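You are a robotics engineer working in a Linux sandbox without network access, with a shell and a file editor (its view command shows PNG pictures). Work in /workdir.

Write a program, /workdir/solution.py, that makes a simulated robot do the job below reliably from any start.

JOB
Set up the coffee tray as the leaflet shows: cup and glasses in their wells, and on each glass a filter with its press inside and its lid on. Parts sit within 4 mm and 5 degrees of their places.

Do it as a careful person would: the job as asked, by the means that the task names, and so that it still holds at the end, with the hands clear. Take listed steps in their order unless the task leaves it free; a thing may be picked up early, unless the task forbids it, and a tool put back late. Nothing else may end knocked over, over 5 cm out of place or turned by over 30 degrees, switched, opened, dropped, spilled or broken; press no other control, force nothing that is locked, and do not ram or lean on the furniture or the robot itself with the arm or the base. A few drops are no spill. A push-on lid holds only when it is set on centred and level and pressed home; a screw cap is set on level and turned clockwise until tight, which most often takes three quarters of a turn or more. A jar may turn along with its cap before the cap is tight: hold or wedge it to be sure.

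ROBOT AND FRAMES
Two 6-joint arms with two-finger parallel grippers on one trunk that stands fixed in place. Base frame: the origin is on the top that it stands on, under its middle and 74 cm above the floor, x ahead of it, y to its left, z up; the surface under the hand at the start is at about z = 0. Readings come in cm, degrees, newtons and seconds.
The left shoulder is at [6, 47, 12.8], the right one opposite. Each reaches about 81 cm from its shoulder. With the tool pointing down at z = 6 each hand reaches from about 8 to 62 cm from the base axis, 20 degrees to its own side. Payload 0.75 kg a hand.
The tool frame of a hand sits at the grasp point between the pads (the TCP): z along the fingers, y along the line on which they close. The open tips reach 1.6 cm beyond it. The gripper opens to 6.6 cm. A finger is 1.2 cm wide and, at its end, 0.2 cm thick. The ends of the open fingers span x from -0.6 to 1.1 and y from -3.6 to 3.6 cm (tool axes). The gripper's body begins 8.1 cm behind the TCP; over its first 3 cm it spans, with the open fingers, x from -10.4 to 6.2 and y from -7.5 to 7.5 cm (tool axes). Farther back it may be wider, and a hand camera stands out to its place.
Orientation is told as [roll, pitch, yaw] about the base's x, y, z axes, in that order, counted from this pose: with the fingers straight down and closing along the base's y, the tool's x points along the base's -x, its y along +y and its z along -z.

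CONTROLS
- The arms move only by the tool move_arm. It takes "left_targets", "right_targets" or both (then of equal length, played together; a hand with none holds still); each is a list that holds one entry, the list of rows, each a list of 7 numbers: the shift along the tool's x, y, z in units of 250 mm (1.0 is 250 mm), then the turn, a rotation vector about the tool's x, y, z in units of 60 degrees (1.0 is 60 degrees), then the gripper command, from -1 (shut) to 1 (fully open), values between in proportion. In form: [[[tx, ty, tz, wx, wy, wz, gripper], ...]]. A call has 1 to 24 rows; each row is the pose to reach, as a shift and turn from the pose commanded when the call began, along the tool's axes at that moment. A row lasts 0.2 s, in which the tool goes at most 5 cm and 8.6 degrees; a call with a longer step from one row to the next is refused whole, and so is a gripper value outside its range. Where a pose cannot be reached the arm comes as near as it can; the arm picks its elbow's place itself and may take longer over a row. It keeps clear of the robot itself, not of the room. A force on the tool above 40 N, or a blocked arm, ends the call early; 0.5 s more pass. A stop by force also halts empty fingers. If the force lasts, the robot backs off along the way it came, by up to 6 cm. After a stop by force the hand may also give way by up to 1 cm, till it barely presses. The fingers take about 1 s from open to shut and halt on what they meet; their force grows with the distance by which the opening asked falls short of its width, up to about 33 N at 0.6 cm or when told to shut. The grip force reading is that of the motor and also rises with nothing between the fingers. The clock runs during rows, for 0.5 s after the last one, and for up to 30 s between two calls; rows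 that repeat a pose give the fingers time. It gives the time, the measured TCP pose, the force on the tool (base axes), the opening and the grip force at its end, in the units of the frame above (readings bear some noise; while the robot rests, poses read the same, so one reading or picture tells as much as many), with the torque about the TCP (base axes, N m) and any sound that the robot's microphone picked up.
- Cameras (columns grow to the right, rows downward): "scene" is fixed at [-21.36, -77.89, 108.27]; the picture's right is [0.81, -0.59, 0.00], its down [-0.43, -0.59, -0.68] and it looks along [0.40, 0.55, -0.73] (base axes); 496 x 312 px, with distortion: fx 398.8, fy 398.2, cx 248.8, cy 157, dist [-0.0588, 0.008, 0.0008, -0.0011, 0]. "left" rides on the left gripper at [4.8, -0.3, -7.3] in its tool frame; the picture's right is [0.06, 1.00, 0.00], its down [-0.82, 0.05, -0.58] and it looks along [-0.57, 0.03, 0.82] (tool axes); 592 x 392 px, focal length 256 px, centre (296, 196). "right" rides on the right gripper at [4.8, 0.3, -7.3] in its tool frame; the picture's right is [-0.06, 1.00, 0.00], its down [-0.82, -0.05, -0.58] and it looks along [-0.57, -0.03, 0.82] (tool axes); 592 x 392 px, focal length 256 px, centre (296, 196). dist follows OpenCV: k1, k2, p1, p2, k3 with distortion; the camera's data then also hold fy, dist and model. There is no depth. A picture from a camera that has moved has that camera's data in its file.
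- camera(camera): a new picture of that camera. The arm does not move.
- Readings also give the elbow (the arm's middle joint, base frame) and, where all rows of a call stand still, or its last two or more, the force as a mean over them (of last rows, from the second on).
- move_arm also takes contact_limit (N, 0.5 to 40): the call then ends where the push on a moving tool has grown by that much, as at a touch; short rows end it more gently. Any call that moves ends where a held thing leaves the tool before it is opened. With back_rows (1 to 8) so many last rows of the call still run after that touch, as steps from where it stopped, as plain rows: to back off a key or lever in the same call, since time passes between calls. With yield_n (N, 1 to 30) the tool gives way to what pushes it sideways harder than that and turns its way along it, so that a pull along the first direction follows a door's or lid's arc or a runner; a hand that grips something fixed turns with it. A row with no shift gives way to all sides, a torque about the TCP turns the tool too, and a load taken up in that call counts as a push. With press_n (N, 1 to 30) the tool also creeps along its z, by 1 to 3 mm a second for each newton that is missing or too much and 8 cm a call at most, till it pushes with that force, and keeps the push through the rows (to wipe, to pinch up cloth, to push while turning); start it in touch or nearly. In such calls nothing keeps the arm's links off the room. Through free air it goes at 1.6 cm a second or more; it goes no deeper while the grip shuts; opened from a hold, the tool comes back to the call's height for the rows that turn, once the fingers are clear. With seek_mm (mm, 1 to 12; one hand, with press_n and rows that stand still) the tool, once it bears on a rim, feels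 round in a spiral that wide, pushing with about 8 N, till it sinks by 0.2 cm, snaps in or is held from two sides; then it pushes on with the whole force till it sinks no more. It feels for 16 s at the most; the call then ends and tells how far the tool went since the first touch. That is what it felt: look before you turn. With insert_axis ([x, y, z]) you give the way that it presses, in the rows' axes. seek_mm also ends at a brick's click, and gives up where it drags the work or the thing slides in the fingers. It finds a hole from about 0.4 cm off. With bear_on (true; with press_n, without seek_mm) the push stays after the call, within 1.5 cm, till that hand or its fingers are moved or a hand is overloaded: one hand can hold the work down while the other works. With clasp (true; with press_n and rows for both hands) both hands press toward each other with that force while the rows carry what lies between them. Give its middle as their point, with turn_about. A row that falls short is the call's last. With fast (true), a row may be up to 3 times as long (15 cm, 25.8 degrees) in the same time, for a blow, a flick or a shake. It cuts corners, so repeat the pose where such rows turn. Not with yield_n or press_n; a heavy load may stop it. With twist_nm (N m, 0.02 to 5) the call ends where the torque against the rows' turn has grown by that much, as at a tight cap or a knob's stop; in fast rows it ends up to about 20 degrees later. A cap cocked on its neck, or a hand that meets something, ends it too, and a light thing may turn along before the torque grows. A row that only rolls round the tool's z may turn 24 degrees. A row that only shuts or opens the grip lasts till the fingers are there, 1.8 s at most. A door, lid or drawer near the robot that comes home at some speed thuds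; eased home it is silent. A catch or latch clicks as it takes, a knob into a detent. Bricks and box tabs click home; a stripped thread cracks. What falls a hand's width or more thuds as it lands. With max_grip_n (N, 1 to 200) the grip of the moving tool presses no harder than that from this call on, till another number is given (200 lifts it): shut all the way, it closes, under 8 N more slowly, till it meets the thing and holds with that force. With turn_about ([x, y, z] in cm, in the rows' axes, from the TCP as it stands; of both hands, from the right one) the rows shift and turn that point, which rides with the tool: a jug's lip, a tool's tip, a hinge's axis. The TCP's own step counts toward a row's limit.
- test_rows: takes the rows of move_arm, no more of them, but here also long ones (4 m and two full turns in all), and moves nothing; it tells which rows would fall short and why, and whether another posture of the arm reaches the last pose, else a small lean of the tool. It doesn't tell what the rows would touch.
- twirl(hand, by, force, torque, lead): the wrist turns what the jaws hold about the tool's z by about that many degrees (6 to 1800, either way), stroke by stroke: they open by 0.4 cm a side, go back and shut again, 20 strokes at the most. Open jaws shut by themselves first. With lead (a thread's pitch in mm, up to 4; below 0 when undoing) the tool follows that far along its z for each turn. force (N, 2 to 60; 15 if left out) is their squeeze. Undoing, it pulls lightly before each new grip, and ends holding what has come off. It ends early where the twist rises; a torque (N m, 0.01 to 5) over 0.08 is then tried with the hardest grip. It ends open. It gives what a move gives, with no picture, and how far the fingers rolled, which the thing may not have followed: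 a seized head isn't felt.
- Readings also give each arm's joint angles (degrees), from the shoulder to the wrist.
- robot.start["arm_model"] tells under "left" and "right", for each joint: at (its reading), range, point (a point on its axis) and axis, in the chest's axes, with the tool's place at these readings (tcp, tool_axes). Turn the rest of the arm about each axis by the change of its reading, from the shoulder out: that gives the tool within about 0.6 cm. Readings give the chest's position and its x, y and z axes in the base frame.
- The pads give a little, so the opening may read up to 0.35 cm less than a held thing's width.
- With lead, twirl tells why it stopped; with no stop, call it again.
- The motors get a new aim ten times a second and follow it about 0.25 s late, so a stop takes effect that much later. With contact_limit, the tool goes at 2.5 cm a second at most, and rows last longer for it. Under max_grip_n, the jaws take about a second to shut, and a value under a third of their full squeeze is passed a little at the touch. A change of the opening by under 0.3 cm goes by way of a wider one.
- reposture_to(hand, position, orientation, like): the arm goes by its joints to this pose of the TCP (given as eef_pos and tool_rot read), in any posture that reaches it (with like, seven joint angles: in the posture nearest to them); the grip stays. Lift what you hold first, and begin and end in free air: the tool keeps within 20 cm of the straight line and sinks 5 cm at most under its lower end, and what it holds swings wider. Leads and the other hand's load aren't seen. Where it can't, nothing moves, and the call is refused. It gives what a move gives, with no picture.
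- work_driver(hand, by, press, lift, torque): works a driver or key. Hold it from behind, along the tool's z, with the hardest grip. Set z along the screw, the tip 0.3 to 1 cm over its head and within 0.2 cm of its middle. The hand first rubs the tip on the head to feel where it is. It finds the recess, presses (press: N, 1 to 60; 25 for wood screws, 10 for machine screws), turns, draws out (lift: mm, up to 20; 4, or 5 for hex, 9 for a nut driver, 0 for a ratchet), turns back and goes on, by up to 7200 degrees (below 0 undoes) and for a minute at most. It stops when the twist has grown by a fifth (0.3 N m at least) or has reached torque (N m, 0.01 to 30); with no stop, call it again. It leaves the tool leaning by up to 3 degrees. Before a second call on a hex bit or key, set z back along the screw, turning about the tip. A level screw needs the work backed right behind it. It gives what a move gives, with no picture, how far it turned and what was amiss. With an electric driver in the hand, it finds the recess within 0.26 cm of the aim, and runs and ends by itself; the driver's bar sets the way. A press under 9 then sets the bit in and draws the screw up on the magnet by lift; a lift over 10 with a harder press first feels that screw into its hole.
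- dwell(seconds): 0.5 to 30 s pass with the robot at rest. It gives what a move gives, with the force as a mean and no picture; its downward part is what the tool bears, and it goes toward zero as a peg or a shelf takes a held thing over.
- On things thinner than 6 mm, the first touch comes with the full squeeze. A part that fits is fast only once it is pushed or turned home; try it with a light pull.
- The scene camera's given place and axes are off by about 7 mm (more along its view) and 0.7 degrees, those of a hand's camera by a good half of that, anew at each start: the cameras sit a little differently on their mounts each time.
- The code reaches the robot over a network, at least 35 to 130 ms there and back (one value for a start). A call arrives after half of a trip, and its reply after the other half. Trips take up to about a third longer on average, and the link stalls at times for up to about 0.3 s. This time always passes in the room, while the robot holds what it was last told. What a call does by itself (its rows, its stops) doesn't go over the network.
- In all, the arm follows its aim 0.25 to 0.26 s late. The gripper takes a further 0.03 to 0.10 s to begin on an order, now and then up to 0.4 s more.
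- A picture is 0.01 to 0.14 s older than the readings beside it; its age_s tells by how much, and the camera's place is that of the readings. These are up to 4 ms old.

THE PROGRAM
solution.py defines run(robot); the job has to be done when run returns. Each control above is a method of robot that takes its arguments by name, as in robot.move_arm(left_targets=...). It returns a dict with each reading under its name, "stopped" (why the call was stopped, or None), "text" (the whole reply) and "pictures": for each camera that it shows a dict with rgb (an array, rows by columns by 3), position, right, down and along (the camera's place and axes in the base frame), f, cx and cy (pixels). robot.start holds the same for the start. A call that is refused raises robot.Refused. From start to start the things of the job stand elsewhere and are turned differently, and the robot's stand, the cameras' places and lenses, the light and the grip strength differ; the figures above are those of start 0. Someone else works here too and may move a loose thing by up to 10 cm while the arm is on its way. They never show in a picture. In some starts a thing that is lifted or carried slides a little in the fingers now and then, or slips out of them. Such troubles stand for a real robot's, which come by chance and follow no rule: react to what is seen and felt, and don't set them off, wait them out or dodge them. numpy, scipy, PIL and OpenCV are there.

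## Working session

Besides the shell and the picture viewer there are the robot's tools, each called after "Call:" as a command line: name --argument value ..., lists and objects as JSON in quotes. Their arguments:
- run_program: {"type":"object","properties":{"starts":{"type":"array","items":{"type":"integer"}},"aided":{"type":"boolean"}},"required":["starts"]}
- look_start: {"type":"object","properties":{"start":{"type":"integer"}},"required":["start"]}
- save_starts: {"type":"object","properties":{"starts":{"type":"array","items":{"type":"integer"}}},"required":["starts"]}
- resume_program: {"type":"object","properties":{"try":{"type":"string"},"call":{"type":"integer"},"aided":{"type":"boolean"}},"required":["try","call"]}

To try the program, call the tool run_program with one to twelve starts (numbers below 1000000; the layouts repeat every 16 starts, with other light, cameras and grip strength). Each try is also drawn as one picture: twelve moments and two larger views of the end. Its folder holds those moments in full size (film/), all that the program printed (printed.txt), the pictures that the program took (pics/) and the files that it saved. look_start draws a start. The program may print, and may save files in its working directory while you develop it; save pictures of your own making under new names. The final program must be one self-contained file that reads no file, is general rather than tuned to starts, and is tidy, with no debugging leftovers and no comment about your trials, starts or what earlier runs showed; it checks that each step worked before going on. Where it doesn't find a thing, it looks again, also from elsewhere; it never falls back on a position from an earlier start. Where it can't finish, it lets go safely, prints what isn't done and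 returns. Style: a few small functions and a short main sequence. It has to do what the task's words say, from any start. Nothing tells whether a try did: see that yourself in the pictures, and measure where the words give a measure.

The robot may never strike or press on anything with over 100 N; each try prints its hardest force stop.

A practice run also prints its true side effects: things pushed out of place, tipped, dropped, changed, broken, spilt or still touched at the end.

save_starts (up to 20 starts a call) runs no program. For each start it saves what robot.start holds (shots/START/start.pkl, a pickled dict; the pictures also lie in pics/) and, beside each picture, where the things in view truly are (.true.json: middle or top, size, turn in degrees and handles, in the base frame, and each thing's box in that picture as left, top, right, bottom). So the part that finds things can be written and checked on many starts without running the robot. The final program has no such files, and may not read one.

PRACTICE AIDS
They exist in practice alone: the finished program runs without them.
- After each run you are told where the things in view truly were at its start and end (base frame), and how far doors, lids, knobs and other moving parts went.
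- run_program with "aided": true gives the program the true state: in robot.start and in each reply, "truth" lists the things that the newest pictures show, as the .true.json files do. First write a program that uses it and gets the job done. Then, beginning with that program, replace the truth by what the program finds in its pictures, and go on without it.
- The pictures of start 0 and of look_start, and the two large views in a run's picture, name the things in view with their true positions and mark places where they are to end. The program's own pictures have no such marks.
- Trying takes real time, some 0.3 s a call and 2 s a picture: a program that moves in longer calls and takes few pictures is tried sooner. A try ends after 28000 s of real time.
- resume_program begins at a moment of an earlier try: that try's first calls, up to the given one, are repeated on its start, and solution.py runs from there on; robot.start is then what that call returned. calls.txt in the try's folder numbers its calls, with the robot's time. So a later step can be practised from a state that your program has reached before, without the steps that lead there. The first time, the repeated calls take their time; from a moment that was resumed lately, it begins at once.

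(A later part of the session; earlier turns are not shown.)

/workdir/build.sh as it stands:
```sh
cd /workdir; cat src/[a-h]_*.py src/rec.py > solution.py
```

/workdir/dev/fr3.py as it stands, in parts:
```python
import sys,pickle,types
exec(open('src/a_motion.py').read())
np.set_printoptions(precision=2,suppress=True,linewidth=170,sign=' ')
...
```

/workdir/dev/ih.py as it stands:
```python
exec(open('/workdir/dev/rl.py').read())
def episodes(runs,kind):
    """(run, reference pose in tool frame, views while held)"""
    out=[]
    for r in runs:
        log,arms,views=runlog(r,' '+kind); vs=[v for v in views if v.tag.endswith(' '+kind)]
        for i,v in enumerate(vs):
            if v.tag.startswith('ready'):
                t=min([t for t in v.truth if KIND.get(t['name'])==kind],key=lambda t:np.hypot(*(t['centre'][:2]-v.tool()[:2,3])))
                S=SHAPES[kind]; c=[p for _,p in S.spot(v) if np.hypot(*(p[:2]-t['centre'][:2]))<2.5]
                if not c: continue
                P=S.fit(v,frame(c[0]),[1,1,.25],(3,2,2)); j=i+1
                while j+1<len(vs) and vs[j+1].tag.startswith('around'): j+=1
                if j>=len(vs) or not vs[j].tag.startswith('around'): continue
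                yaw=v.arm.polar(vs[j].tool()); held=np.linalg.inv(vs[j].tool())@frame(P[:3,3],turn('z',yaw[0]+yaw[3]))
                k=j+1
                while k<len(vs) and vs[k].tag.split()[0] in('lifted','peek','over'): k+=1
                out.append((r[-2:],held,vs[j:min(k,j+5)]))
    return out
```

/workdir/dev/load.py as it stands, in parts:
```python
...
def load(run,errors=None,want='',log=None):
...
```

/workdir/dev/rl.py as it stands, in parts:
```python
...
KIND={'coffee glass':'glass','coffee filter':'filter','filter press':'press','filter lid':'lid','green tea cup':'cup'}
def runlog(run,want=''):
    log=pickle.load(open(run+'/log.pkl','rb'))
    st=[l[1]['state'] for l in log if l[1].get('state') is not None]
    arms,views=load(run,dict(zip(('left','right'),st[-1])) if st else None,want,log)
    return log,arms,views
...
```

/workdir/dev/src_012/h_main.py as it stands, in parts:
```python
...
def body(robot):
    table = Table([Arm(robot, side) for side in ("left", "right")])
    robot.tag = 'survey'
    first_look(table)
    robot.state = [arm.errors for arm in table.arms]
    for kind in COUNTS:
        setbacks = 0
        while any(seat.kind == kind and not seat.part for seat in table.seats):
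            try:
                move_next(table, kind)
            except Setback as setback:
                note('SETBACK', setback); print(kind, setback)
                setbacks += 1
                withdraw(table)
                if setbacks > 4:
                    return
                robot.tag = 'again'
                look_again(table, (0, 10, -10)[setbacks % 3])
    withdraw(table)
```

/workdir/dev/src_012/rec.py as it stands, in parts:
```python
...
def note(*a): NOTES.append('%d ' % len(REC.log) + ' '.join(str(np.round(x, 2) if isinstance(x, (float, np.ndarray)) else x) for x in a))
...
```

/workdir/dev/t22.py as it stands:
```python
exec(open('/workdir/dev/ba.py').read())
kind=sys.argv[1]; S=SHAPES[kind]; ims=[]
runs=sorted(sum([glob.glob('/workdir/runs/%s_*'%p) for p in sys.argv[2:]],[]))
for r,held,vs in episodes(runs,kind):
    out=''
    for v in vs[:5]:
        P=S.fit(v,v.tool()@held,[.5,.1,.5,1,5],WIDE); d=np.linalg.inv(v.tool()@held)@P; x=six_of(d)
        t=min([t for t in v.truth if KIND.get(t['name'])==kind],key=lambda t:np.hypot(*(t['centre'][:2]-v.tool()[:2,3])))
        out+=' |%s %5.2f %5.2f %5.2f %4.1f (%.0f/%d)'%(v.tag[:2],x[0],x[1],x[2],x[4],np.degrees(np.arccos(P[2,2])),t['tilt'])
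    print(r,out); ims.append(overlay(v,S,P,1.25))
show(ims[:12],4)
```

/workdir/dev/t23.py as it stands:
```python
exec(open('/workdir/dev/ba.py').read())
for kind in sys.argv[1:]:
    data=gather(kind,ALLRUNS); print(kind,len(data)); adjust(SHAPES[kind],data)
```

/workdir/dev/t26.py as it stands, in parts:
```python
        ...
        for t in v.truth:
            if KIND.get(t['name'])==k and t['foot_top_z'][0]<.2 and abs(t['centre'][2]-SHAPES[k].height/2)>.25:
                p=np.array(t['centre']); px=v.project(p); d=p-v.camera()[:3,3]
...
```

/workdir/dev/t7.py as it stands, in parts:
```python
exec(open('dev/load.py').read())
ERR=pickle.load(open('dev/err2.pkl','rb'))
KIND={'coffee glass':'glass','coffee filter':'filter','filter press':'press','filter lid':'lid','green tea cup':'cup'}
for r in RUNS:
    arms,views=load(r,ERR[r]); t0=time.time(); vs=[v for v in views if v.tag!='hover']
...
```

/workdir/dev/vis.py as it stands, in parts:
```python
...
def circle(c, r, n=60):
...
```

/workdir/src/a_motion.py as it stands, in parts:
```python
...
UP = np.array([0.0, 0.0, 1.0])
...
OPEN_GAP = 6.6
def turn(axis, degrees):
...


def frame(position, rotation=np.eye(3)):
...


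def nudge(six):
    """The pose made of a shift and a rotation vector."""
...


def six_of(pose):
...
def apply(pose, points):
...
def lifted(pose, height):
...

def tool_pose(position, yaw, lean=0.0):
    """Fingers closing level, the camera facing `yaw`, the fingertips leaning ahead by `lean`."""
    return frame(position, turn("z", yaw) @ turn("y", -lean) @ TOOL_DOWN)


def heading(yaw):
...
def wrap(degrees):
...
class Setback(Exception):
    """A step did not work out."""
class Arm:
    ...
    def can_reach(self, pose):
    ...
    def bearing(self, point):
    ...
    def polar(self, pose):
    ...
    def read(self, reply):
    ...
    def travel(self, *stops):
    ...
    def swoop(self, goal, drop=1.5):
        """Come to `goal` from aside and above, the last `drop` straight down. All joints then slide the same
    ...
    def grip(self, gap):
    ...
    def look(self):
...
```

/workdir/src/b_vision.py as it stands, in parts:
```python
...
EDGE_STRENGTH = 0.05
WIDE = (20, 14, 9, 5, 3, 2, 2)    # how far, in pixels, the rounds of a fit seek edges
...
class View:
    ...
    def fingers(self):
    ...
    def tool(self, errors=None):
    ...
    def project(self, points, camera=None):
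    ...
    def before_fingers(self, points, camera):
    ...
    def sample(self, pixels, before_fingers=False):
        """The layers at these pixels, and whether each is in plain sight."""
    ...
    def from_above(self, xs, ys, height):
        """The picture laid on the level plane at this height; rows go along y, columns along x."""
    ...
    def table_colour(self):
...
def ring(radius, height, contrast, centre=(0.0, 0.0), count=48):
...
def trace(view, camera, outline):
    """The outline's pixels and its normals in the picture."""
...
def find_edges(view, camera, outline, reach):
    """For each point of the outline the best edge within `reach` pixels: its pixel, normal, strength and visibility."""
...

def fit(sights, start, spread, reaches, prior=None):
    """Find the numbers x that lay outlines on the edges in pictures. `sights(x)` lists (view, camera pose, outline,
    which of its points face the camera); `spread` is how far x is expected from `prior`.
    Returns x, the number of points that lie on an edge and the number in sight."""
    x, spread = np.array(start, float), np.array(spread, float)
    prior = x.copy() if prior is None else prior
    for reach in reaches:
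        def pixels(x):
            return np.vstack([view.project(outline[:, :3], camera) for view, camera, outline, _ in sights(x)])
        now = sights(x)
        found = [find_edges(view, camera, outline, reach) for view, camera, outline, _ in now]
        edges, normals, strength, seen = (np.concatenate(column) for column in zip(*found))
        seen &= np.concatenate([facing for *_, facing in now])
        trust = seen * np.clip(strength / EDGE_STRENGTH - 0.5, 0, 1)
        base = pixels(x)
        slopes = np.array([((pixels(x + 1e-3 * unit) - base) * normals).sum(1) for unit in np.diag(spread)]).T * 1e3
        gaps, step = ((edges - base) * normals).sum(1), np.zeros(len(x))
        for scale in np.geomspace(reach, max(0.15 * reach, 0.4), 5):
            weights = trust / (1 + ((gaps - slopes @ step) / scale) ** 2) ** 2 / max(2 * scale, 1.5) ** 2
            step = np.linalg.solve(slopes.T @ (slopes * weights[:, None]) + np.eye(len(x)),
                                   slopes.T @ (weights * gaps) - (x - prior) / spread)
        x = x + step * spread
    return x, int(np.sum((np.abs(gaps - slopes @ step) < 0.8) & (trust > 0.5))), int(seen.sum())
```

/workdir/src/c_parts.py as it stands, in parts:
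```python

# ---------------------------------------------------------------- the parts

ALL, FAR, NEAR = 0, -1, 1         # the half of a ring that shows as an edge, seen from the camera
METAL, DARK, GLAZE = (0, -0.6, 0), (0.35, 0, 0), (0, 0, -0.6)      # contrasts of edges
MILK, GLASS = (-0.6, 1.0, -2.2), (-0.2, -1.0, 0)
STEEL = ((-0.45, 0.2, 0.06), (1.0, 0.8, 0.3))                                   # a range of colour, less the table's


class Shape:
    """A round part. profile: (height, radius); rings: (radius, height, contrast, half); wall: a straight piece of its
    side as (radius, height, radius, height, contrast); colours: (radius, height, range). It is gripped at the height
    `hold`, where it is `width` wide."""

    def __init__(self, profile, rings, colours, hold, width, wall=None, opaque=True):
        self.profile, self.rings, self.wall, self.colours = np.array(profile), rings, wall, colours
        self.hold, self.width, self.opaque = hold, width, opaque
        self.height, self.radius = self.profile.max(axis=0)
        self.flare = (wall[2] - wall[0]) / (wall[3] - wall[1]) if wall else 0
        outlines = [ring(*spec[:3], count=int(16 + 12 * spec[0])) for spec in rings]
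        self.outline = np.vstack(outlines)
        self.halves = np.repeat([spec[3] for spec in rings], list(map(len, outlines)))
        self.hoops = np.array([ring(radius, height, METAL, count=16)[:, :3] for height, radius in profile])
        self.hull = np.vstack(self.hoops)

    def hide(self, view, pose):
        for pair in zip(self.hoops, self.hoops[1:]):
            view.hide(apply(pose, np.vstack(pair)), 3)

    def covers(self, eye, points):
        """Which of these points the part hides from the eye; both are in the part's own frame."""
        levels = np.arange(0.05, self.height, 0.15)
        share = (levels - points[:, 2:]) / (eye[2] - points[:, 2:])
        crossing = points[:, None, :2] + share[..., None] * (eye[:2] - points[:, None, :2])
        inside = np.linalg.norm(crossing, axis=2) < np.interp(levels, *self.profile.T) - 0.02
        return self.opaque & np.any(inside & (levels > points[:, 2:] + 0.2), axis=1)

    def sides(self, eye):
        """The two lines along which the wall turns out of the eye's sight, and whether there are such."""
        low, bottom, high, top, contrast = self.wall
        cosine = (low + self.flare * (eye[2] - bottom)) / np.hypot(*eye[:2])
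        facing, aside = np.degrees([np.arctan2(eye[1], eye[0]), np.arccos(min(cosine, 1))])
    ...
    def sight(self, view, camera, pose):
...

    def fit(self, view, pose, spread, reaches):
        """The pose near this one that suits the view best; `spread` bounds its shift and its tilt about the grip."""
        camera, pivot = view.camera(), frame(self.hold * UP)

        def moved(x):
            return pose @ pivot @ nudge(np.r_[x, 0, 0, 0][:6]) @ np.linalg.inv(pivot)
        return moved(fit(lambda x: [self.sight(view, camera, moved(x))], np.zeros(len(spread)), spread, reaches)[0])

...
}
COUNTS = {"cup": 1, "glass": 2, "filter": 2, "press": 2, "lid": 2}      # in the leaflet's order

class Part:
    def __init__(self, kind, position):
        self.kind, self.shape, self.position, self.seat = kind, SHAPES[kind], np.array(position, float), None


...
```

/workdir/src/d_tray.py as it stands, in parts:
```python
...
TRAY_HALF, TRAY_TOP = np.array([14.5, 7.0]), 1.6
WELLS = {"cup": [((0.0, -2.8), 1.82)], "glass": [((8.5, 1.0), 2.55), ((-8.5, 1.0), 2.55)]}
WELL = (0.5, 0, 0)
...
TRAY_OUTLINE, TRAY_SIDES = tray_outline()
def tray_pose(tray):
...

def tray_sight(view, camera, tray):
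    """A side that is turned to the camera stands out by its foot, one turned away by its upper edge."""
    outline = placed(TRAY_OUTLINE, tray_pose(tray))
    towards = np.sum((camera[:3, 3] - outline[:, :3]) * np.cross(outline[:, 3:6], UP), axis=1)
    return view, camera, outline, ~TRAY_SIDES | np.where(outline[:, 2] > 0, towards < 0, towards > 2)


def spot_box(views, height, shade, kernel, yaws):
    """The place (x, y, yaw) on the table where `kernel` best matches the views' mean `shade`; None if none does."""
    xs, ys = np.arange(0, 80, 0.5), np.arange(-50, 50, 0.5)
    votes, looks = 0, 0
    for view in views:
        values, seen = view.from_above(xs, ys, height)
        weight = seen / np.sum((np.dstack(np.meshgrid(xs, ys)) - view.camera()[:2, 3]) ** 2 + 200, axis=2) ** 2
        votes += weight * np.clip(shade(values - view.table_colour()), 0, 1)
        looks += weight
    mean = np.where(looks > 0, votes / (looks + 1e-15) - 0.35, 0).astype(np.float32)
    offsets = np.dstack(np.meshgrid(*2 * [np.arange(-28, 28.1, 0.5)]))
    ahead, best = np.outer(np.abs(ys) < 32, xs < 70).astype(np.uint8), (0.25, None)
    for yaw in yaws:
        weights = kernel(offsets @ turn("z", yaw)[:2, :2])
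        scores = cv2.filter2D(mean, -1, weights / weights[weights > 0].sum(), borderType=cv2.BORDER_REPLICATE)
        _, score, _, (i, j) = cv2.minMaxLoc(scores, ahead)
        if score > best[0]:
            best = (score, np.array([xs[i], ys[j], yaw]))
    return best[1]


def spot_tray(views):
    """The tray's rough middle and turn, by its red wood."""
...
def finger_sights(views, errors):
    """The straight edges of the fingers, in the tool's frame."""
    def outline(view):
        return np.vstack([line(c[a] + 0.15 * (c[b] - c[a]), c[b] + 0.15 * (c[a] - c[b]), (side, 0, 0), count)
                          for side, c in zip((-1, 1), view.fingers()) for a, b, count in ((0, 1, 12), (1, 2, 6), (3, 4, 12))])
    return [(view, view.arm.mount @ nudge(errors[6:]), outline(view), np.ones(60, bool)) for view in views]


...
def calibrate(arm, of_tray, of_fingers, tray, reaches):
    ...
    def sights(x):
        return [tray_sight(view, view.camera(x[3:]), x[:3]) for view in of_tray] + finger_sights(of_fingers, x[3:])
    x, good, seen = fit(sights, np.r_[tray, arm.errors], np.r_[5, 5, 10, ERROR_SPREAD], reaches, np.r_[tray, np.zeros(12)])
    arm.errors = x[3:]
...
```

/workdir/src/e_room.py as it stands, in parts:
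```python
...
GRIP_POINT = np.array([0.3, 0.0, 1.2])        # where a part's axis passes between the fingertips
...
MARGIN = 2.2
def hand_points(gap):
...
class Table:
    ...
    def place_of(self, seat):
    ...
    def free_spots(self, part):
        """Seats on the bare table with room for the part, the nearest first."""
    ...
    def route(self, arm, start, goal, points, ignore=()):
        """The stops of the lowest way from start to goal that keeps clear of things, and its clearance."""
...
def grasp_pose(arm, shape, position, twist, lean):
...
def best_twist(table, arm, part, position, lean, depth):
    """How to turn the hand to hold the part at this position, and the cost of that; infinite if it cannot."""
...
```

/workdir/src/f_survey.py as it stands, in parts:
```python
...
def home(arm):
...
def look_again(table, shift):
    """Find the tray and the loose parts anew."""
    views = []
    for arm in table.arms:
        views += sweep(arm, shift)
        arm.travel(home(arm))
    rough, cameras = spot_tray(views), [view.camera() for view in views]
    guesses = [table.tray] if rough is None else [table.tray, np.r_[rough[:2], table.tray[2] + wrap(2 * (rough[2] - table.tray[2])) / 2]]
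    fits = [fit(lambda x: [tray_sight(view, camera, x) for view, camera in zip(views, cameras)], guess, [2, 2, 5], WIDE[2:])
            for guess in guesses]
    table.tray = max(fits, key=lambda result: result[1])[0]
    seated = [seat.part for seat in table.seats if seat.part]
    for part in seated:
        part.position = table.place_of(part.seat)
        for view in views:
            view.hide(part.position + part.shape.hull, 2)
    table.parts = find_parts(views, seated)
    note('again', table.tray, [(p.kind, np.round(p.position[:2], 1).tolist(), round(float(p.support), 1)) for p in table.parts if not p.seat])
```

```bash
cd /workdir && rm -rf runs/00[0-5]_* runs/007_* runs/008_* runs/010_* runs/014_* && cp -r src dev/src_013 && python3 - <<'E'
p='src/b_vision.py'; s=open(p).read()
a=s.index('def fit(')
s=s[:a]+'''def fit(sights, start, spread, reaches, prior=None):
    """Find the numbers x that lay outlines on the edges in pictures. `sights(x)` lists (view, camera pose, outline);
    `spread` is how far x is expected from `prior`. Returns x, how many points lie on an edge and how many are in sight."""
    def pixels(x):
        return np.vstack([view.project(outline[:, :3], camera) for view, camera, outline in sights(x)])
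    x, spread = np.array(start, float), np.array(spread, float)
    prior, base = x.copy() if prior is None else prior, None
    for reach in reaches:
        found = [find_edges(*sight, reach) for sight in sights(x) if len(sight[2])]
        if not found:
            return x, 0, 0
        edges, normals, strength, seen = map(np.concatenate, zip(*found))
        trust, base = seen * np.clip(strength / EDGE_STRENGTH - 0.5, 0, 1), pixels(x)
        slopes = np.array([((pixels(x + 1e-3 * unit) - base) * normals).sum(1) for unit in np.diag(spread)]).T * 1e3
        gaps, step = ((edges - base) * normals).sum(1), np.zeros(len(x))
        for scale in np.geomspace(reach, max(0.15 * reach, 0.4), 5):
            weights = trust / (1 + ((gaps - slopes @ step) / scale) ** 2) ** 2 / max(2 * scale, 1.5) ** 2
            step = np.linalg.solve(slopes.T @ (slopes * weights[:, None]) + np.eye(len(x)),
                                   slopes.T @ (weights * gaps) - (x - prior) / spread)
        x = x + step * spread
    return x, int(np.sum((np.abs(gaps - slopes @ step) < 0.8) & (trust > 0.5))), int(seen.sum())
'''
s=s.replace("prior, base = x.copy() if prior is None else prior, None","prior = x.copy() if prior is None else prior")
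open(p,'w').write(s)

p='src/c_parts.py'; s=open(p).read()
b=s.index('COUNTS = ')
s='''

# ---------------------------------------------------------------- the parts

METAL, DARK, GLAZE = (0, -0.6, 0), (0.35, 0, 0), (0, 0, -0.6)      # contrasts of edges
MILK, GLASS = (-0.6, 1.0, -2.2), (-0.2, -1.0, 0)
STEEL = ((-0.45, 0.2, 0.06), (1.0, 0.8, 0.3))                      # a range of colour, less the table's


class Solid:
    """A body of revolution, by its profile of (height, radius) from the foot up. One pair alone makes a disc."""

    def __init__(self, contrast, *profile):
        self.contrast, self.profile = contrast, np.array(profile, float)
        heights, radii = np.vstack([[profile[0][0], 0], profile, [profile[-1][0], 0]]).T
        slopes = np.arctan2(-np.diff(radii), np.diff(heights))
        rings = [ring(radius, height, contrast, count=int(16 + 12 * radius)) for height, radius in profile]
        self.edges = np.vstack(rings)
        self.slopes = np.repeat([slopes[:-1], slopes[1:]], list(map(len, rings)), axis=1)     # below and above each edge
        levels = np.arange(heights[0] + 0.25, heights[-1] - 0.2, 0.5)
        self.walls = levels, np.interp(levels, *self.profile.T), slopes[np.searchsorted(self.profile[:, 0], levels)]

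    def outline(self, eye):
        """Where the surface turns away from the eye: stretches of its edges, and lines up its walls."""
        away = eye - self.edges[:, :3]
        outward = np.sum(away * np.cross(self.edges[:, 3:6], UP), axis=1)
        below, above = np.cos(self.slopes) * outward + np.sin(self.slopes) * away[:, 2] > 0
        pieces = [self.edges[above & ~below], self.edges[below & ~above] * np.repeat([1, -1, 1], 3)]
        heights, radii, slopes = self.walls
        cosines = (radii - np.tan(slopes) * (eye[2] - heights)) / (np.hypot(*eye[:2]) + 1e-9)
        for side in (1, -1):
            angles = np.arctan2(eye[1], eye[0]) + side * np.arccos(np.clip(cosines, -1, 1))
            out = np.c_[np.cos(angles), np.sin(angles)]
            along = side * np.c_[-np.sin(slopes)[:, None] * out, np.cos(slopes)]
            pieces.append(np.c_[radii[:, None] * out, heights, along, np.tile(self.contrast, (len(out), 1))][np.abs(cosines) < 0.97])
        return np.vstack(pieces)


class Shape:
    """A round part: its whole `body`, the `marks` that stand out when it is upright, and its `colours` as (radius,
    height, range). It is gripped at the height `hold`, where it is `width` wide."""

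    def __init__(self, body, marks, colours, hold, width, shiny=False):
        self.body, self.colours, self.hold, self.width, self.profile = body, colours, hold, width, body.profile
        self.upright = marks if shiny else [body] + marks         # shiny walls mirror the table and show no edge
        self.fallen = [body] + [mark for mark in marks if mark.contrast != METAL]
        self.height, self.radius = self.profile.max(axis=0)
        self.hoops = np.array([ring(radius, height, METAL, count=16)[:, :3] for height, radius in self.profile])
        self.hull = np.vstack(self.hoops)

    def hide(self, view, pose):
        for pair in zip(self.hoops, self.hoops[1:]):
            view.hide(apply(pose, np.vstack(pair)), 3)

    def in_front(self, eye, outline):
        """The points of this outline that the part itself does not hide from the eye; all in its own frame."""
        rays = (eye - outline[:, :3]) / np.linalg.norm(eye - outline[:, :3], axis=1, keepdims=True)
        x, y, z = (outline[:, :3] + np.arange(0.3, 8, 0.25)[:, None, None] * rays).T
        hidden = np.any(np.hypot(x, y) < np.interp(z, *self.profile.T, left=0, right=0) - 0.08, axis=1)
        return outline if self.body.contrast == GLASS else outline[~hidden]

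    def outlines(self, camera, pose):
        eye = apply(np.linalg.inv(pose), camera[:3, 3])
        return [self.in_front(eye, solid.outline(eye)) for solid in (self.upright if tilt(pose) < 20 else self.fallen)]

    def fit(self, views, pose, spread, reaches):
        """The pose near this one that suits the views best; `spread` bounds its shift and its tilt about the grip."""
        def moved(x):
            return pose @ frame(self.hold * UP) @ nudge(np.r_[x, 0, 0, 0][:6]) @ frame(-self.hold * UP)
        x, cameras = np.zeros(len(spread)), [view.camera() for view in views]
        for reach in reaches:
            sights = [(view, camera, np.vstack(self.outlines(camera, moved(x)))) for view, camera in zip(views, cameras)]
            x = fit(lambda x: [(view, camera, placed(outline, moved(x))) for view, camera, outline in sights],
                    x, spread, [reach], 0 * x)[0]
        return moved(x)

    def clearness(self, view, pose):
        """From 0 to 1, how plainly the view shows the part's edges at this pose; 0 if most are out of sight."""
        camera, scores, seen = view.camera(), [], []
        for outline in (placed(outline, pose) for outline in self.outlines(camera, pose) if len(outline)):
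            pixels, normals = trace(view, camera, outline)
            values, shown = view.sample(pixels[:, None] + np.array([[-1.3], [1.3]]) * normals[:, None],
                                        view.before_fingers(outline[:, :3], camera))
            rise = np.clip(np.sum((values[:, 1] - values[:, 0]) * outline[:, 6:], axis=1) / 0.15, -1, 1)[shown.all(axis=1)]
            scores.append(max(rise.sum() / (len(rise) + 1), 0))
            seen.extend(shown.all(axis=1))
        return np.prod(scores) ** (1 / len(scores)) if seen and np.mean(seen) > 0.45 else 0.0

    def coloured(self, view, pose):
        eye = apply(np.linalg.inv(pose), view.camera()[:3, 3])
        for radius, height, (low, high) in self.colours:
            points = self.in_front(eye, ring(radius, height, METAL, count=24))[:, :3]
            values, seen = view.sample(view.project(apply(pose, points))[None]) if len(points) else (None, np.False_)
            colour = np.median(values[seen], axis=0) - view.table_colour() if seen.any() else np.full(3, np.inf)
            if not np.all((colour > low) & (colour < high)):
                return False
        return True

    def candidates(self, view, height):
        """Places at this height where the view shows rings like the part's."""
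        step, camera = 0.2, view.camera()
        xs, ys = (value + np.arange(-28, 28, step) for value in camera[:2, 3] + camera[:2, 2] * (camera[2, 3] - height))
        offsets, score = np.meshgrid(*2 * [np.arange(-23, 24) * step]), 0
        for solid in self.upright:
            level, radius = solid.profile[solid.profile[:, 1].argmax()]
            values, seen = view.from_above(xs, ys, height + level)
            layer = cv2.GaussianBlur(values @ np.float32(solid.contrast), (0, 0), 0.7)
            slopes = [cv2.Sobel(layer, -1, *order) / 4 for order in ((1, 0), (0, 1))]
            weight = cv2.erode(seen.astype(np.uint8), np.ones((5, 5))) / np.hypot(np.hypot(*slopes), 0.08)
            band = np.exp(-((np.hypot(*offsets) - radius) / step) ** 2)
            for slope, offset in zip(slopes, offsets):
                score += cv2.filter2D(slope * weight, -1, band * offset / radius / band.sum()) / len(self.upright)
        peaks = np.argwhere((score >= cv2.dilate(score, np.ones((21, 21)))) & (score > 0.2))
        return [np.array([xs[i], ys[j], height]) for j, i in sorted(peaks, key=lambda peak: -score[tuple(peak)])[:4]]

    def spot(self, view, height=0.0):
        """The parts of this shape that stand at this height in the view, as (clearness, position)."""
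        poses = [self.fit([view], frame(place), [1, 1, 0.25], (5, 3, 2)) for place in self.candidates(view, height)]
        found = [(self.clearness(view, pose), pose[:3, 3]) for pose in poses if self.coloured(view, pose)]
        return [(clearness, position) for clearness, position in found if clearness > 0.3]


SHAPES = {
    "cup": Shape(Solid(GLAZE, (0, 1.7), (0.85, 1.72), (1.1, 1.98), (1.5, 2.22), (2.1, 2.35), (3.0, 2.42), (4.3, 2.49)),
                 [Solid(DARK, (4.36, 2.21))],
                 [(1.2, 4.4, ((-2.0, 0.3, 0.3), (0.1, 1.0, 0.8)))], hold=2.8, width=4.85),
    "glass": Shape(Solid(GLASS, (0.03, 2.456), (7.77, 3.005)),
                   [Solid(MILK, (1.0, 2.2), (2.42, 2.285))],
                   [(1.2, 2.45, ((-0.1, 0.12, 0.06), (0.7, 0.48, 0.2)))], hold=5.3, width=5.65),
    "filter": Shape(Solid(METAL, (0, 2.4), (0.8, 2.4), (0.85, 4.15), (1.05, 4.15), (1.1, 2.57), (5.8, 2.57)),
                    [Solid(DARK, (5.77, 2.37)), Solid(METAL, (1.0, 4.18))],
                    [(1.2, 5.8, ((-3.0, -0.2, -0.2), (-0.6, 0.8, 0.3))), (3.5, 1.05, STEEL)], hold=3.3, width=5.15, shiny=True),
    "press": Shape(Solid(METAL, (0, 2.24), (0.3, 2.24), (0.35, 0.33), (2.3, 0.33), (2.35, 0.58), (3.65, 0.58)),
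                   [Solid(METAL, (0.16, 2.25), (0.26, 2.26)), Solid(METAL, (3.59, 0.56))],
                   [(1.4, 0.4, STEEL)], hold=2.85, width=1.15, shiny=True),
    "lid": Shape(Solid(METAL, (0, 2.95), (0.82, 2.95), (0.87, 2.35), (1.8, 1.9), (1.85, 0.6), (3.3, 0.7)),
                 [Solid(METAL, (0.8, 2.97)), Solid(DARK, (2.1, 0.64), (3.14, 0.715))],
                 [(0.25, 3.3, ((-3.0, 0.0, -0.1), (-0.1, 0.8, 0.3))), (1.4, 1.85, STEEL)], hold=2.5, width=1.45, shiny=True),
}
'''+s[b:]
open(p,'w').write(s)
p='src/a_motion.py'; s=open(p).read()
s=s.replace('''def tool_pose(''','''def tilt(pose):
    return np.degrees(np.arccos(np.clip(pose[2, 2], -1, 1)))


def tool_pose(''')
open(p,'w').write(s)

p='src/d_tray.py'; s=open(p).read()
a=s.index('def tray_sight'); b=s.index('def spot_box')
s=s[:a]+'''def tray_edges(view, tray):
    """The tray's edges that show, in its own frame: a side that is turned to the camera stands out by its foot,
    one turned away by its upper edge."""
    eye = apply(np.linalg.inv(tray_pose(tray)), view.camera()[:3, 3])
    towards = np.sum((eye - TRAY_OUTLINE[:, :3]) * np.cross(TRAY_OUTLINE[:, 3:6], UP), axis=1)
    return TRAY_OUTLINE[~TRAY_SIDES | np.where(TRAY_OUTLINE[:, 2] > 0, towards < 0, towards > 2)]


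def fit_tray(views, tray, spread, near=None):
    """The tray's place and how much higher than expected it seems, by all its edges or by those round `near`."""
    sights = [(view, view.camera(), tray_edges(view, tray)) for view in views]
    if near is not None:
        sights = [(view, camera, edges[np.linalg.norm(apply(tray_pose(tray), edges[:, :3]) - near, axis=1) < 11])
                  for view, camera, edges in sights]
    return fit(lambda x: [(view, camera, placed(edges, lifted(tray_pose(x), x[3]))) for view, camera, edges in sights],
               np.r_[tray, 0], spread, WIDE)


'''+s[b:]
s=s.replace("outline(view), np.ones(60, bool)) for view in views]","outline(view)) for view in views]")
s=s.replace('''        return [tray_sight(view, view.camera(x[3:]), x[:3]) for view in of_tray] + finger_sights(of_fingers, x[3:])
''','''        return [(view, view.camera(x[3:]), placed(edges, tray_pose(x))) for view, edges in shown] + finger_sights(of_fingers, x[3:])
    shown = [(view, tray_edges(view, tray)) for view in of_tray]
''')
open(p,'w').write(s)
E
cat > dev/ba.py <<'E'
exec(open('/workdir/dev/ih.py').read())
def overlay(v,S,pose,s=1.7,box=(0,260,150,450)):
    im=cv2.resize(v.rgb[box[0]:box[1],box[2]:box[3]],None,fx=s,fy=s,interpolation=cv2.INTER_CUBIC)
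    cam=v.camera(); o=placed(np.vstack(S.outlines(cam,pose)),pose); e,n,st,seen=find_edges(v,cam,o,2); p=v.project(o[:,:3])
    for q,ee,a,b in zip(p,e,seen,st):
        if a: cv2.circle(im,tuple(np.round(((q-[box[2],box[0]]+.5)*s-.5)*8).astype(int)),10,(0,255,0) if b>.05 and np.hypot(*(q-ee))<.8 else (255,0,0),-1,cv2.LINE_AA,3)
    return im
ALLRUNS=sorted(glob.glob('/workdir/runs/01[1-3]_*'))
def gather(kind,runs):
    S=SHAPES[kind]; data=[]
    for r in runs:
        log,arms,views=runlog(r,' '+kind)
        for v in views:
            if v.tag in('hover '+kind,'ready '+kind,'around '+kind) and v.truth:
                ts=[t for t in v.truth if KIND.get(t['name'])==kind and t['foot_top_z'][0]<.1 and t['tilt']<1 and np.hypot(*(t['centre'][:2]-v.tool()[:2,3]))<4]
                if ts:
                    P=S.fit([v],frame([*ts[0]['centre'][:2],0]),[1,1,.2],WIDE)
                    if S.clearness(v,P)>.35: data.append((v,P,[1,1,.08,.3,.3]))
    for r,held,vs in episodes(runs,kind):
        for v in vs[1:4]:
            P=S.fit([v],v.tool()@held,[.5,.1,.5,1,5],WIDE); data.append((v,P,[.5,.2,.5,.7,2]))
    return data
def adjust(S,data,gs=.05):
    """radii of all profile corners; heights too for the marks"""
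    prof=[s.profile.copy() for s in S.upright]; idx=[(k,i,c) for k,p in enumerate(prof) for i in range(len(p)) for c in ((0,1) if len(p)<3 else (1,))]
    g0=np.array([prof[k][i,c] for k,i,c in idx]); g=g0.copy(); xs=[np.zeros(5) for _ in data]; old=[p.copy() for p in prof]
    for it in range(6):
        for val,(k,i,c) in zip(g,idx): prof[k][i,c]=val
        S.upright=[Solid(s.contrast,*p) for s,p in zip(S.upright,prof)]
        H=np.eye(len(g))/gs**2; b=-(g-g0)/gs**2; keep=[]; res=[]
        for (v,P,sp),x in zip(data,xs):
            cam=v.camera(); sp=np.array(sp); Q=P@nudge(np.r_[x,0]); ol=S.outlines(cam,Q); L=np.vstack(ol); grp=np.repeat(range(len(ol)),list(map(len,ol)))
            o=placed(L,Q); e,n,st,seen=find_edges(v,cam,o,2); p=v.project(o[:,:3]); r=((e-p)*n).sum(1)
            w=seen*np.clip(st/.05-.5,0,1)/(1+(r/.6)**2)**2/1.5**2
            def d(pts,Q): return ((v.project(apply(Q,pts))-p)*n).sum(1)*1e3
            A=np.array([d(L[:,:3],P@nudge(np.r_[x+1e-3*u,0])) for u in np.eye(5)]).T
            out=L[:,:3]*[1,1,0]; out/=np.linalg.norm(out,axis=1,keepdims=True); D=[d(L[:,:3]+1e-3*UP,Q),d(L[:,:3]+1e-3*out,Q)]
            B=np.array([D[c]*(grp==k)*np.interp(L[:,2],prof[k][:,0],np.eye(len(prof[k]))[i]) for k,i,c in idx]).T
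            Hi=np.linalg.inv(A.T@(A*w[:,None])+np.diag(1/sp**2)); ba=A.T@(w*r)-x/sp**2; AB=A.T@(B*w[:,None])
            H+=B.T@(B*w[:,None])-AB.T@Hi@AB; b+=B.T@(w*r)-AB.T@Hi@ba; keep.append((Hi,ba,AB))
            lev=np.array([np.abs(prof[k][:,0]-z).argmin() for k,z in zip(grp,L[:,2])])
            res.append(np.c_[grp*10+lev,r,st][seen])
        dg=np.linalg.solve(H,b); g=g+dg
        for x,(Hi,ba,AB) in zip(xs,keep): x+=Hi@(ba-AB@dg)
    print([np.round(p,3).tolist() for p in prof]); res=np.vstack(res)
    print(' | '.join('%d: n%d g%.2f r%.2f'%(k,len(q),ok.mean(),q[ok,1].std()) for k in np.unique(res[:,0]) for q in [res[res[:,0]==k]] for ok in [(np.abs(q[:,1])<.8)&(q[:,2]>.05)]))
E
sed -i 's/S.fit(v,/S.fit([v],/g' dev/ih.py dev/t22.py; for k in cup glass filter press lid; do python3 dev/t23.py $k; done
```

```text
cup 113
[[[0.0, 1.721], [0.85, 1.72], [1.1, 1.98], [1.5, 2.216], [2.1, 2.361], [3.0, 2.412], [4.3, 2.488]], [[4.352, 2.214]]]
0: n139 g0.48 r0.36 | 3: n250 g0.57 r0.41 | 4: n1384 g0.71 r0.27 | 5: n465 g0.63 r0.35 | 6: n3920 g0.76 r0.31 | 10: n4746 g0.69 r0.32
glass 166
[[[0.113, 2.48], [7.748, 3.011]], [[0.996, 2.198], [2.388, 2.293]]]
0: n4205 g0.96 r0.25 | 1: n9012 g0.94 r0.27 | 10: n2109 g0.72 r0.30 | 11: n5666 g0.84 r0.25
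filter 136
[[[5.767, 2.368]], [[1.017, 4.184]]]
0: n5984 g0.94 r0.27 | 10: n4818 g0.81 r0.32
press 61
[[[0.227, 2.269], [0.242, 2.264]], [[3.55, 0.582]]]
0: n1493 g0.91 r0.21 | 1: n455 g0.93 r0.21 | 10: n1342 g0.54 r0.32
lid 60
[[[0.833, 2.966]], [[2.078, 0.632], [3.121, 0.728]]]
0: n2270 g0.88 r0.27 | 10: n660 g0.52 r0.36 | 11: n991 g0.77 r0.33
```

```bash
cd /workdir && python3 - <<'E'
p='src/c_parts.py'; s=open(p).read()
s=s.replace("(0, 1.7), (0.85, 1.72), (1.1, 1.98), (1.5, 2.22), (2.1, 2.35), (3.0, 2.42), (4.3, 2.49)","(0, 1.72), (0.85, 1.72), (1.1, 1.98), (1.5, 2.22), (2.1, 2.36), (3.0, 2.41), (4.3, 2.49)")
s=s.replace("(0.03, 2.456), (7.77, 3.005)","(0.1, 2.475), (7.75, 3.01)").replace("(1.0, 2.2), (2.42, 2.285)","(1.0, 2.2), (2.39, 2.29)")
s=s.replace("Solid(METAL, (0.16, 2.25), (0.26, 2.26)), Solid(METAL, (3.59, 0.56))","Solid(METAL, (0.23, 2.265)), Solid(METAL, (3.57, 0.57))")
s=s.replace("Solid(METAL, (0.8, 2.97)), Solid(DARK, (2.1, 0.64), (3.14, 0.715))","Solid(METAL, (0.83, 2.97)), Solid(DARK, (2.08, 0.63), (3.12, 0.72))")
s=s.replace("self.kind, self.shape, self.position, self.seat = kind, SHAPES[kind], np.array(position, float), None","self.kind, self.shape, self.position, self.seat = kind, SHAPES[kind], np.array(position, float), None")
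open(p,'w').write(s)

p='src/f_survey.py'; s=open(p).read()
a=s.index("    rough, cameras = spot_tray(views)"); b=s.index("    seated = ")
s=s[:a]+'''    rough = spot_tray(views)
    guesses = [table.tray] if rough is None else [table.tray, np.r_[rough[:2], table.tray[2] + wrap(2 * (rough[2] - table.tray[2])) / 2]]
    table.tray = max((fit_tray(views, guess, [2, 2, 5, 0.1]) for guess in guesses), key=lambda result: result[1])[0][:3]
'''+s[b:]
s=s.replace("view.hide(part.position + part.shape.hull, 2)","part.shape.hide(view, frame(part.position))")
open(p,'w').write(s)

open('src/g_handle.py','w').write('''

# ---------------------------------------------------------------- measuring from close by

def pin_part(part, view):
    """Measure the place of a part that is about where it is expected."""
    pose = part.shape.fit([view], frame(part.position), [1, 1, 0.25], WIDE)
    clearness = part.shape.clearness(view, pose)
    note('  pin', part.kind, pose[:3, 3] - part.position, clearness)
    if clearness < 0.25:
        raise Setback(f"the {part.kind} is not where it was")
    part.position = pose[:3, 3]


def pin_seat(table, seat, view):
    """Measure where the part in this seat has to stand."""
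    if seat.under:
        pin_part(seat.under.part, view)
    if not seat.well:
        return table.place_of(seat)
    for part in table.parts:
        if part.seat:
            part.shape.hide(view, frame(part.position))
    found, good, seen = fit_tray([view], table.tray, [1, 1, 2, 0.2], table.place_of(seat))
    note('  tray', found - np.r_[table.tray, 0], good, seen)
    if good < max(20, 0.5 * seen):
        raise Setback("the tray is not where it was")
    table.tray = found[:3]
    return table.place_of(seat) + found[3] * UP


def brim(seat, camera, position):
    """The edges round a seat that is at this position."""
    base = frame(position - seat.rise * UP)
    if seat.under:
        return placed(np.vstack(seat.under.part.shape.outlines(camera, base)), base)
    return placed(ring(WELLS[seat.kind][0][1], TRAY_TOP, WELL) if seat.well else np.empty((0, 9)), base)


def refine_seat(seat, position, view):
    """The seat's position, put right by what shows of its brim round the part in the fingers."""
    camera = view.camera()
    edges = brim(seat, camera, position)
    shift, good, seen = fit(lambda shift: [(view, camera, placed(edges, frame(shift)))], np.zeros(3), [0.2, 0.2, 0.1], (6, 3, 2, 2))
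    note('  refine', shift, good, seen)
    return position + shift * (good >= 8)


def pin_load(arm):
    """Measure how the part lies in the fingers. Returns the view, with the part hidden."""
    view, shape = arm.look(), arm.load.shape
    pose = shape.fit([view], arm.pose @ arm.held, [0.5, 0.1, 0.5, 1, 5], WIDE)
    note('  held', six_of(np.linalg.inv(view.tool() @ arm.held) @ pose), shape.clearness(view, pose), arm.gap)
    arm.held = np.linalg.inv(arm.pose) @ pose
    shape.hide(view, pose)
    return view


# ---------------------------------------------------------------- picking and placing

def outer_points(arm):
    """Points on the hand and on what it holds, in the tool's frame."""
    return np.vstack([hand_points(arm.gap)] + ([apply(arm.held, arm.load.shape.hull)] if arm.load else []))


def go(table, arm, goal):
    stops, room = table.route(arm, arm.pose, goal, outer_points(arm), [arm.load])
    if room < 1.5: note('  room', room)
    arm.travel(*stops)


def line_up(arm, goal, measure, point, tolerance):
    """Swoop until this point of the hand stands within the tolerance of its goal; `measure` looks and gives the goal
    anew. A small miss is partly chance, so only a part of it is made good. Returns the miss that is left."""
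    for attempt in range(8):
        arm.swoop(goal)
        goal = measure()
        miss = apply(arm.pose, point) - apply(goal, point)
        note('  over', attempt, miss)
        if np.hypot(*miss[:2]) < tolerance + 0.008 * attempt and abs(miss[2]) < 0.35:
            break
        if np.hypot(*miss[:2]) < 0.2:
            goal = goal @ nudge(0.4 * six_of(np.linalg.inv(goal) @ arm.pose))
    return miss


def close_on(arm, part, pose):
    """Shut the fingers on the part, which has this pose."""
    arm.held = np.linalg.inv(arm.pose) @ pose
    arm.held[1, 3] = 0
    arm.grip(0)
    if abs(arm.gap - part.shape.width) > 0.5:
        raise Setback(f"the fingers did not close on the {part.kind}")
    if part.seat:
        part.seat.part, part.seat = None, None
    arm.load = part


def pick(table, part, plan):
    arm, shape = plan.arm, part.shape
    above, depth = shape.height - shape.hold + 1.2, part.seat.depth if part.seat else 0

    def grasp(height):
        return lifted(grasp_pose(arm, shape, part.position, plan.first_twist, plan.lean), height)

    def measure():
        pin_part(part, arm.look())
        return grasp(above)
    go(table, arm, grasp(above + 3))
    arm.robot.tag = 'hover ' + part.kind
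    near = [position for _, position in shape.spot(arm.look(), part.position[2]) if np.linalg.norm(position - part.position) < 1.8]
    if not near:
        raise Setback(f"the {part.kind} is not where it was")
    part.position, arm.gap_asked = near[0], min(shape.width + 2, OPEN_GAP)
    arm.robot.tag = 'ready ' + part.kind
    line_up(arm, grasp(above), measure, GRIP_POINT, 0.13)
    arm.robot.tag = 'around ' + part.kind
    for _ in range(3):
        arm.rise((grasp(0) - arm.pose)[2, 3], pace=0.5)
        measure()
        miss = apply(arm.pose, GRIP_POINT) - apply(grasp(0), GRIP_POINT)
        note('  miss', miss)
        if miss[2] < 0.2:
            break
    if np.linalg.norm(miss) > 0.45:
        raise Setback(f"the fingers did not get round the {part.kind}")
    close_on(arm, part, frame(part.position, turn("z", arm.bearing(part.position) + plan.first_twist)))
    arm.rise(depth + 4.5)


def peek_pose(table, arm, goal, seat, view):
    """A pose beside the goal from which the camera sees the seat past the part that this view shows in the fingers."""
    position = table.place_of(seat)

    def worth(pose):
        camera = pose @ np.linalg.inv(view.tool()) @ view.camera()
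        points = np.vstack([position, brim(seat, camera, position)[:, :3]])
        in_sight = view.sample(view.project(points, camera)[None])[1].mean()
        detour = np.linalg.norm((pose - goal)[:3, 3]) + 0.2 * np.linalg.norm((pose - arm.pose)[:3, 3])
        return min(MARGIN, table.room(arm, [pose], outer_points(arm), [arm.load])) + 3 * in_sight - 0.04 * detour
    return max((frame(side * goal[:3, 1] - back * heading(arm.bearing(position))) @ lifted(goal, seat.depth + height)
                for height in (3, 6, 9, 12) for back in (0.8, 4, 8) for side in (8, -8, 11, -11)), key=worth)


def lower(table, arm, seat, twist):
    """Bring the part in the fingers down into the seat; tells whether it has got there."""
    part, hover = arm.load, seat.depth + 0.5

    def goal(height):
        return frame(part.position + height * UP, turn("z", arm.bearing(part.position) + twist)) @ np.linalg.inv(arm.held)

    def measure():
        part.position = refine_seat(seat, expected, pin_load(arm))
        return goal(hover)
    arm.robot.tag = 'lifted ' + part.kind
    part.position, view = table.place_of(seat), pin_load(arm)
    go(table, arm, peek_pose(table, arm, goal(0), seat, view))
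    arm.robot.tag = 'peek ' + part.kind
    part.position = expected = pin_seat(table, seat, pin_load(arm))
    go(table, arm, goal(hover + 2.5))
    arm.swoop(goal(hover + 1))
    arm.robot.tag = 'over ' + part.kind
    miss = line_up(arm, goal(hover), measure, arm.held[:3, 3], 0.04 if seat.spot is None else 0.4)
    arm.rise(-hover - miss[2] - 0.1, pace=0.3)
    arm.robot.tag = 'down ' + part.kind
    pin_load(arm)
    miss = (arm.pose @ arm.held)[:3, 3] - part.position
    note('  down', miss, tilt(arm.pose @ arm.held))
    if np.hypot(*miss[:2]) < 0.3 and abs(miss[2]) < 0.3:
        return True
    arm.rise(seat.depth + 3)
    return False


def let_go(arm):
    part, arm.load = arm.load, None
    arm.grip(min(arm.gap + 1.5, OPEN_GAP))
    arm.rise(part.shape.height - part.shape.hold + 4.5)
    arm.grip(OPEN_GAP)


def place(table, arm, seat, twist):
    part = arm.load
    if not any(lower(table, arm, seat, twist) for _ in range(3)):
        raise Setback(f"the {part.kind} did not go into its place")
    if seat.spot is None:
        part.seat, seat.part = seat, part
    let_go(arm)
    arm.robot.tag = 'after ' + part.kind
    view = arm.look()
    pose = part.shape.fit([view], frame(part.position), [0.5, 0.5, 0.25, 3, 3], WIDE[2:])
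    note('  after', pose[:3, 3] - part.position, tilt(pose), part.shape.clearness(view, pose), part.shape.coloured(view, pose))
    if part.kind != 'press':
        pin_part(part, view)


def set_aside(table, arm):
    """Put what the hand holds on a free spot of the table."""
    part, lean = arm.load, arm.polar(arm.pose)[4]
    part.position = (arm.pose @ arm.held)[:3, 3]
    for stop in table.free_spots(part):
        cost, twist = best_twist(table, arm, part, stop.spot, lean, 0)
        if cost < 1:
            return place(table, arm, stop, twist)


def withdraw(table):
    """Empty the hands and bring them home."""
    for arm in table.arms:
        if arm.load:
            set_aside(table, arm)
        if np.linalg.norm((arm.pose - home(arm))[:3, 3]) > 4:
            arm.grip(max(arm.gap_asked, min(arm.gap + 1.0, OPEN_GAP)))
            if arm.can_reach(lifted(arm.pose, 4)):
                arm.rise(4)
            arm.gap_asked = OPEN_GAP
            go(table, arm, home(arm))
''')
E
sed -i 's/if setbacks > 4:/if setbacks > 2:/' src/h_main.py; sh build.sh && python3 -c "import solution" && sed -i 's/^for r in RUNS:/for r in RUNS[int(sys.argv[1])::2]:/' dev/t7.py && (python3 dev/t7.py 0 > /tmp/a0 & python3 dev/t7.py 1 > /tmp/a1; wait; cat /tmp/a0 /tmp/a1 | sed 's/|.* / /')
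```

```text
t0 9 f0.7/6.5 f0.8/4.9 c0.6/3.1 l1.1/3.1 g0.9/2.6 l0.9/1.8 g0.8/1.7 p0.8/1.0 p1.4/0.9  10
t2 9 f0.8/6.0 p0.3/4.0 g0.7/3.9 f0.4/3.5 l0.3/3.1 c0.9/2.6 g0.4/2.5 l0.7/1.4 p0.8/0.9  12
t4 9 c0.5/2.8 l0.6/2.3 f0.8/2.2 g0.5/2.2 f0.7/2.1 l0.5/1.5 p0.7/1.5 p0.8/1.3 g1.0/1.0  9
t6 9 p0.3/5.3 f0.5/4.3 f0.2/3.3 l0.2/2.9 g0.3/2.8 g0.4/2.8 l0.4/2.7 c0.1/1.3 p0.5/0.6  12
t8 9 f0.2/3.2 f1.3/3.0 l1.3/2.5 p0.5/2.1 l0.1/2.1 c1.0/2.1 g0.7/1.7 g0.9/0.9 p1.3/0.7  9
10 8 f0.6/4.4 l0.5/4.0 c0.3/3.1 p0.4/3.1 f0.3/3.0 l0.4/2.4 g0.8/2.1 g0.3/2.0  9
12 9 l0.3/5.6 f0.3/4.7 c0.2/3.3 f0.2/2.9 p0.4/2.4 l0.3/1.8 g0.4/1.7 g0.3/1.3 p0.4/0.3  9
15 9 f0.3/4.6 p0.6/3.9 c0.2/3.8 l0.2/2.6 f0.3/2.5 g0.7/2.3 l0.4/2.2 p0.6/1.2 g0.6/0.5  10
t1 9 f0.2/4.6 p0.0/3.2 l0.2/3.0 g0.2/2.6 c0.2/2.6 f0.1/2.5 g0.2/2.3 l0.2/1.9 p0.1/1.0  9
t3 9 f0.2/4.4 g0.3/3.0 l0.2/2.2 f0.1/2.2 g0.2/1.6 p0.4/1.2 c0.1/1.0 l0.3/1.0 p0.2/0.3  9
t5 9 l0.1/4.6 c0.1/4.0 f0.1/3.3 p0.0/2.8 l0.4/2.7 g0.2/2.5 g0.1/2.3 f0.2/1.9 p0.2/0.7  9
t7 9 p0.4/5.3 g0.5/4.9 c0.4/4.4 f0.4/3.0 f0.6/2.8 g0.4/2.7 l0.5/2.7 l0.2/2.4 p0.4/0.6  9
t9 9 c0.3/4.4 p0.4/4.0 l0.3/3.3 p0.2/2.8 f0.4/2.4 f0.2/2.3 l0.4/2.1 g0.2/1.7 g0.7/0.9  12
11 9 f0.9/4.0 f0.4/3.3 l0.4/2.9 l0.7/2.4 g0.5/2.3 g0.9/2.0 c0.3/0.8 p0.7/0.8 p0.7/0.4  9
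13 9 f0.6/7.0 l0.8/4.2 f0.8/2.2 g0.7/1.8 c0.5/1.3 g1.0/1.2 l0.5/1.0 p0.7/0.9 p0.7/0.7  12
```

```bash
cd /workdir && python3 - <<'E'
p='src/c_parts.py'; s=open(p).read()
s=s.replace('''    def outlines(self, camera, pose):
        eye = apply(np.linalg.inv(pose), camera[:3, 3])
        return [self.in_front(eye, solid.outline(eye)) for solid in (self.upright if tilt(pose) < 20 else self.fallen)]
''','''    def outline(self, camera, pose):
        eye, solids = apply(np.linalg.inv(pose), camera[:3, 3]), self.upright if tilt(pose) < 20 else self.fallen
        return self.in_front(eye, np.vstack([solid.outline(eye) for solid in solids]))
''')
s=s.replace("np.vstack(self.outlines(camera, moved(x)))","self.outline(camera, moved(x))")
a=s.index("        camera, scores, seen = view.camera(), [], []"); b=s.index("    def coloured")
s=s[:a]+'''        camera = view.camera()
        outline = placed(self.outline(camera, pose), pose)
        pixels, normals = trace(view, camera, outline)
        values, seen = view.sample(pixels[:, None] + np.array([[-1.3], [1.3]]) * normals[:, None],
                                   view.before_fingers(outline[:, :3], camera))
        rise, seen = np.clip(np.sum((values[:, 1] - values[:, 0]) * outline[:, 6:], axis=1) / 0.15, -1, 1), seen.all(axis=1)
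        groups = [seen & np.all(outline[:, 6:] == contrast, axis=1) for contrast in np.unique(outline[:, 6:], axis=0)]
        scores = [max(rise[group].sum() / (group.sum() + 1), 0) for group in groups]
        return np.prod(scores) ** (1 / len(scores)) * (seen.mean() > 0.45)

'''+s[b:]
s=s.replace('''        offsets, score = np.meshgrid(*2 * [np.arange(-23, 24) * step]), 0
        for solid in self.upright:
            level, radius = solid.profile[solid.profile[:, 1].argmax()]
''','''        offsets, score = np.meshgrid(*2 * [np.arange(-23, 24) * step]), 0
        widest = np.array([solid.profile[solid.profile[:, 1].argmax()] for solid in self.upright])
        for solid, (level, radius) in zip(self.upright, widest):
''')
s=s.replace("band * offset / radius / band.sum()) / len(self.upright)","band * offset / band.sum()) / widest[:, 1].sum()")
open(p,'w').write(s)
p='src/g_handle.py'; s=open(p).read()
s=s.replace("np.vstack(seat.under.part.shape.outlines(camera, base))","seat.under.part.shape.outline(camera, base)")
open(p,'w').write(s)
p='dev/ba.py'; s=open(p).read()
s=s.replace("np.vstack(S.outlines(cam,pose))","S.outline(cam,pose)")
open(p,'w').write(s)
E
sh build.sh; (python3 dev/t7.py 0 > /tmp/a0 & python3 dev/t7.py 1 > /tmp/a1; wait; cat /tmp/a0 /tmp/a1 | sed 's/|.* / /' | awk '{print $1,$2,$(NF-3),$(NF-2),$(NF-1)}' | paste - - -)
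```

```text
t0 9 g0.8/1.7 p0.8/1.6 p1.4/1.2	t2 9 g0.4/2.5 p0.8/1.6 l0.7/1.4	t4 9 f0.7/2.1 l0.5/1.5 g1.0/1.0
t6 9 l0.4/2.7 p0.4/1.4 c0.2/1.3	t8 9 g0.7/1.7 p1.3/1.2 g0.9/0.9	10 9 g0.8/2.1 g0.3/2.0 p0.5/0.9
12 9 g0.4/1.7 g0.3/1.3 p0.4/1.2	15 9 g0.7/2.3 l0.4/2.2 g0.6/0.5	t1 9 p0.1/2.3 g0.2/2.3 l0.2/1.9
t3 9 p0.2/1.1 c0.1/1.0 l0.3/1.0	t5 9 g0.1/2.3 f0.2/1.9 p0.2/1.0	t7 9 l0.5/2.7 l0.2/2.4 p0.4/1.7
t9 9 l0.4/2.1 g0.2/1.7 g0.7/0.9	11 9 p0.8/1.1 p0.5/0.9 c0.3/0.8	13 9 c0.5/1.3 g1.0/1.2 l0.5/1.0
```

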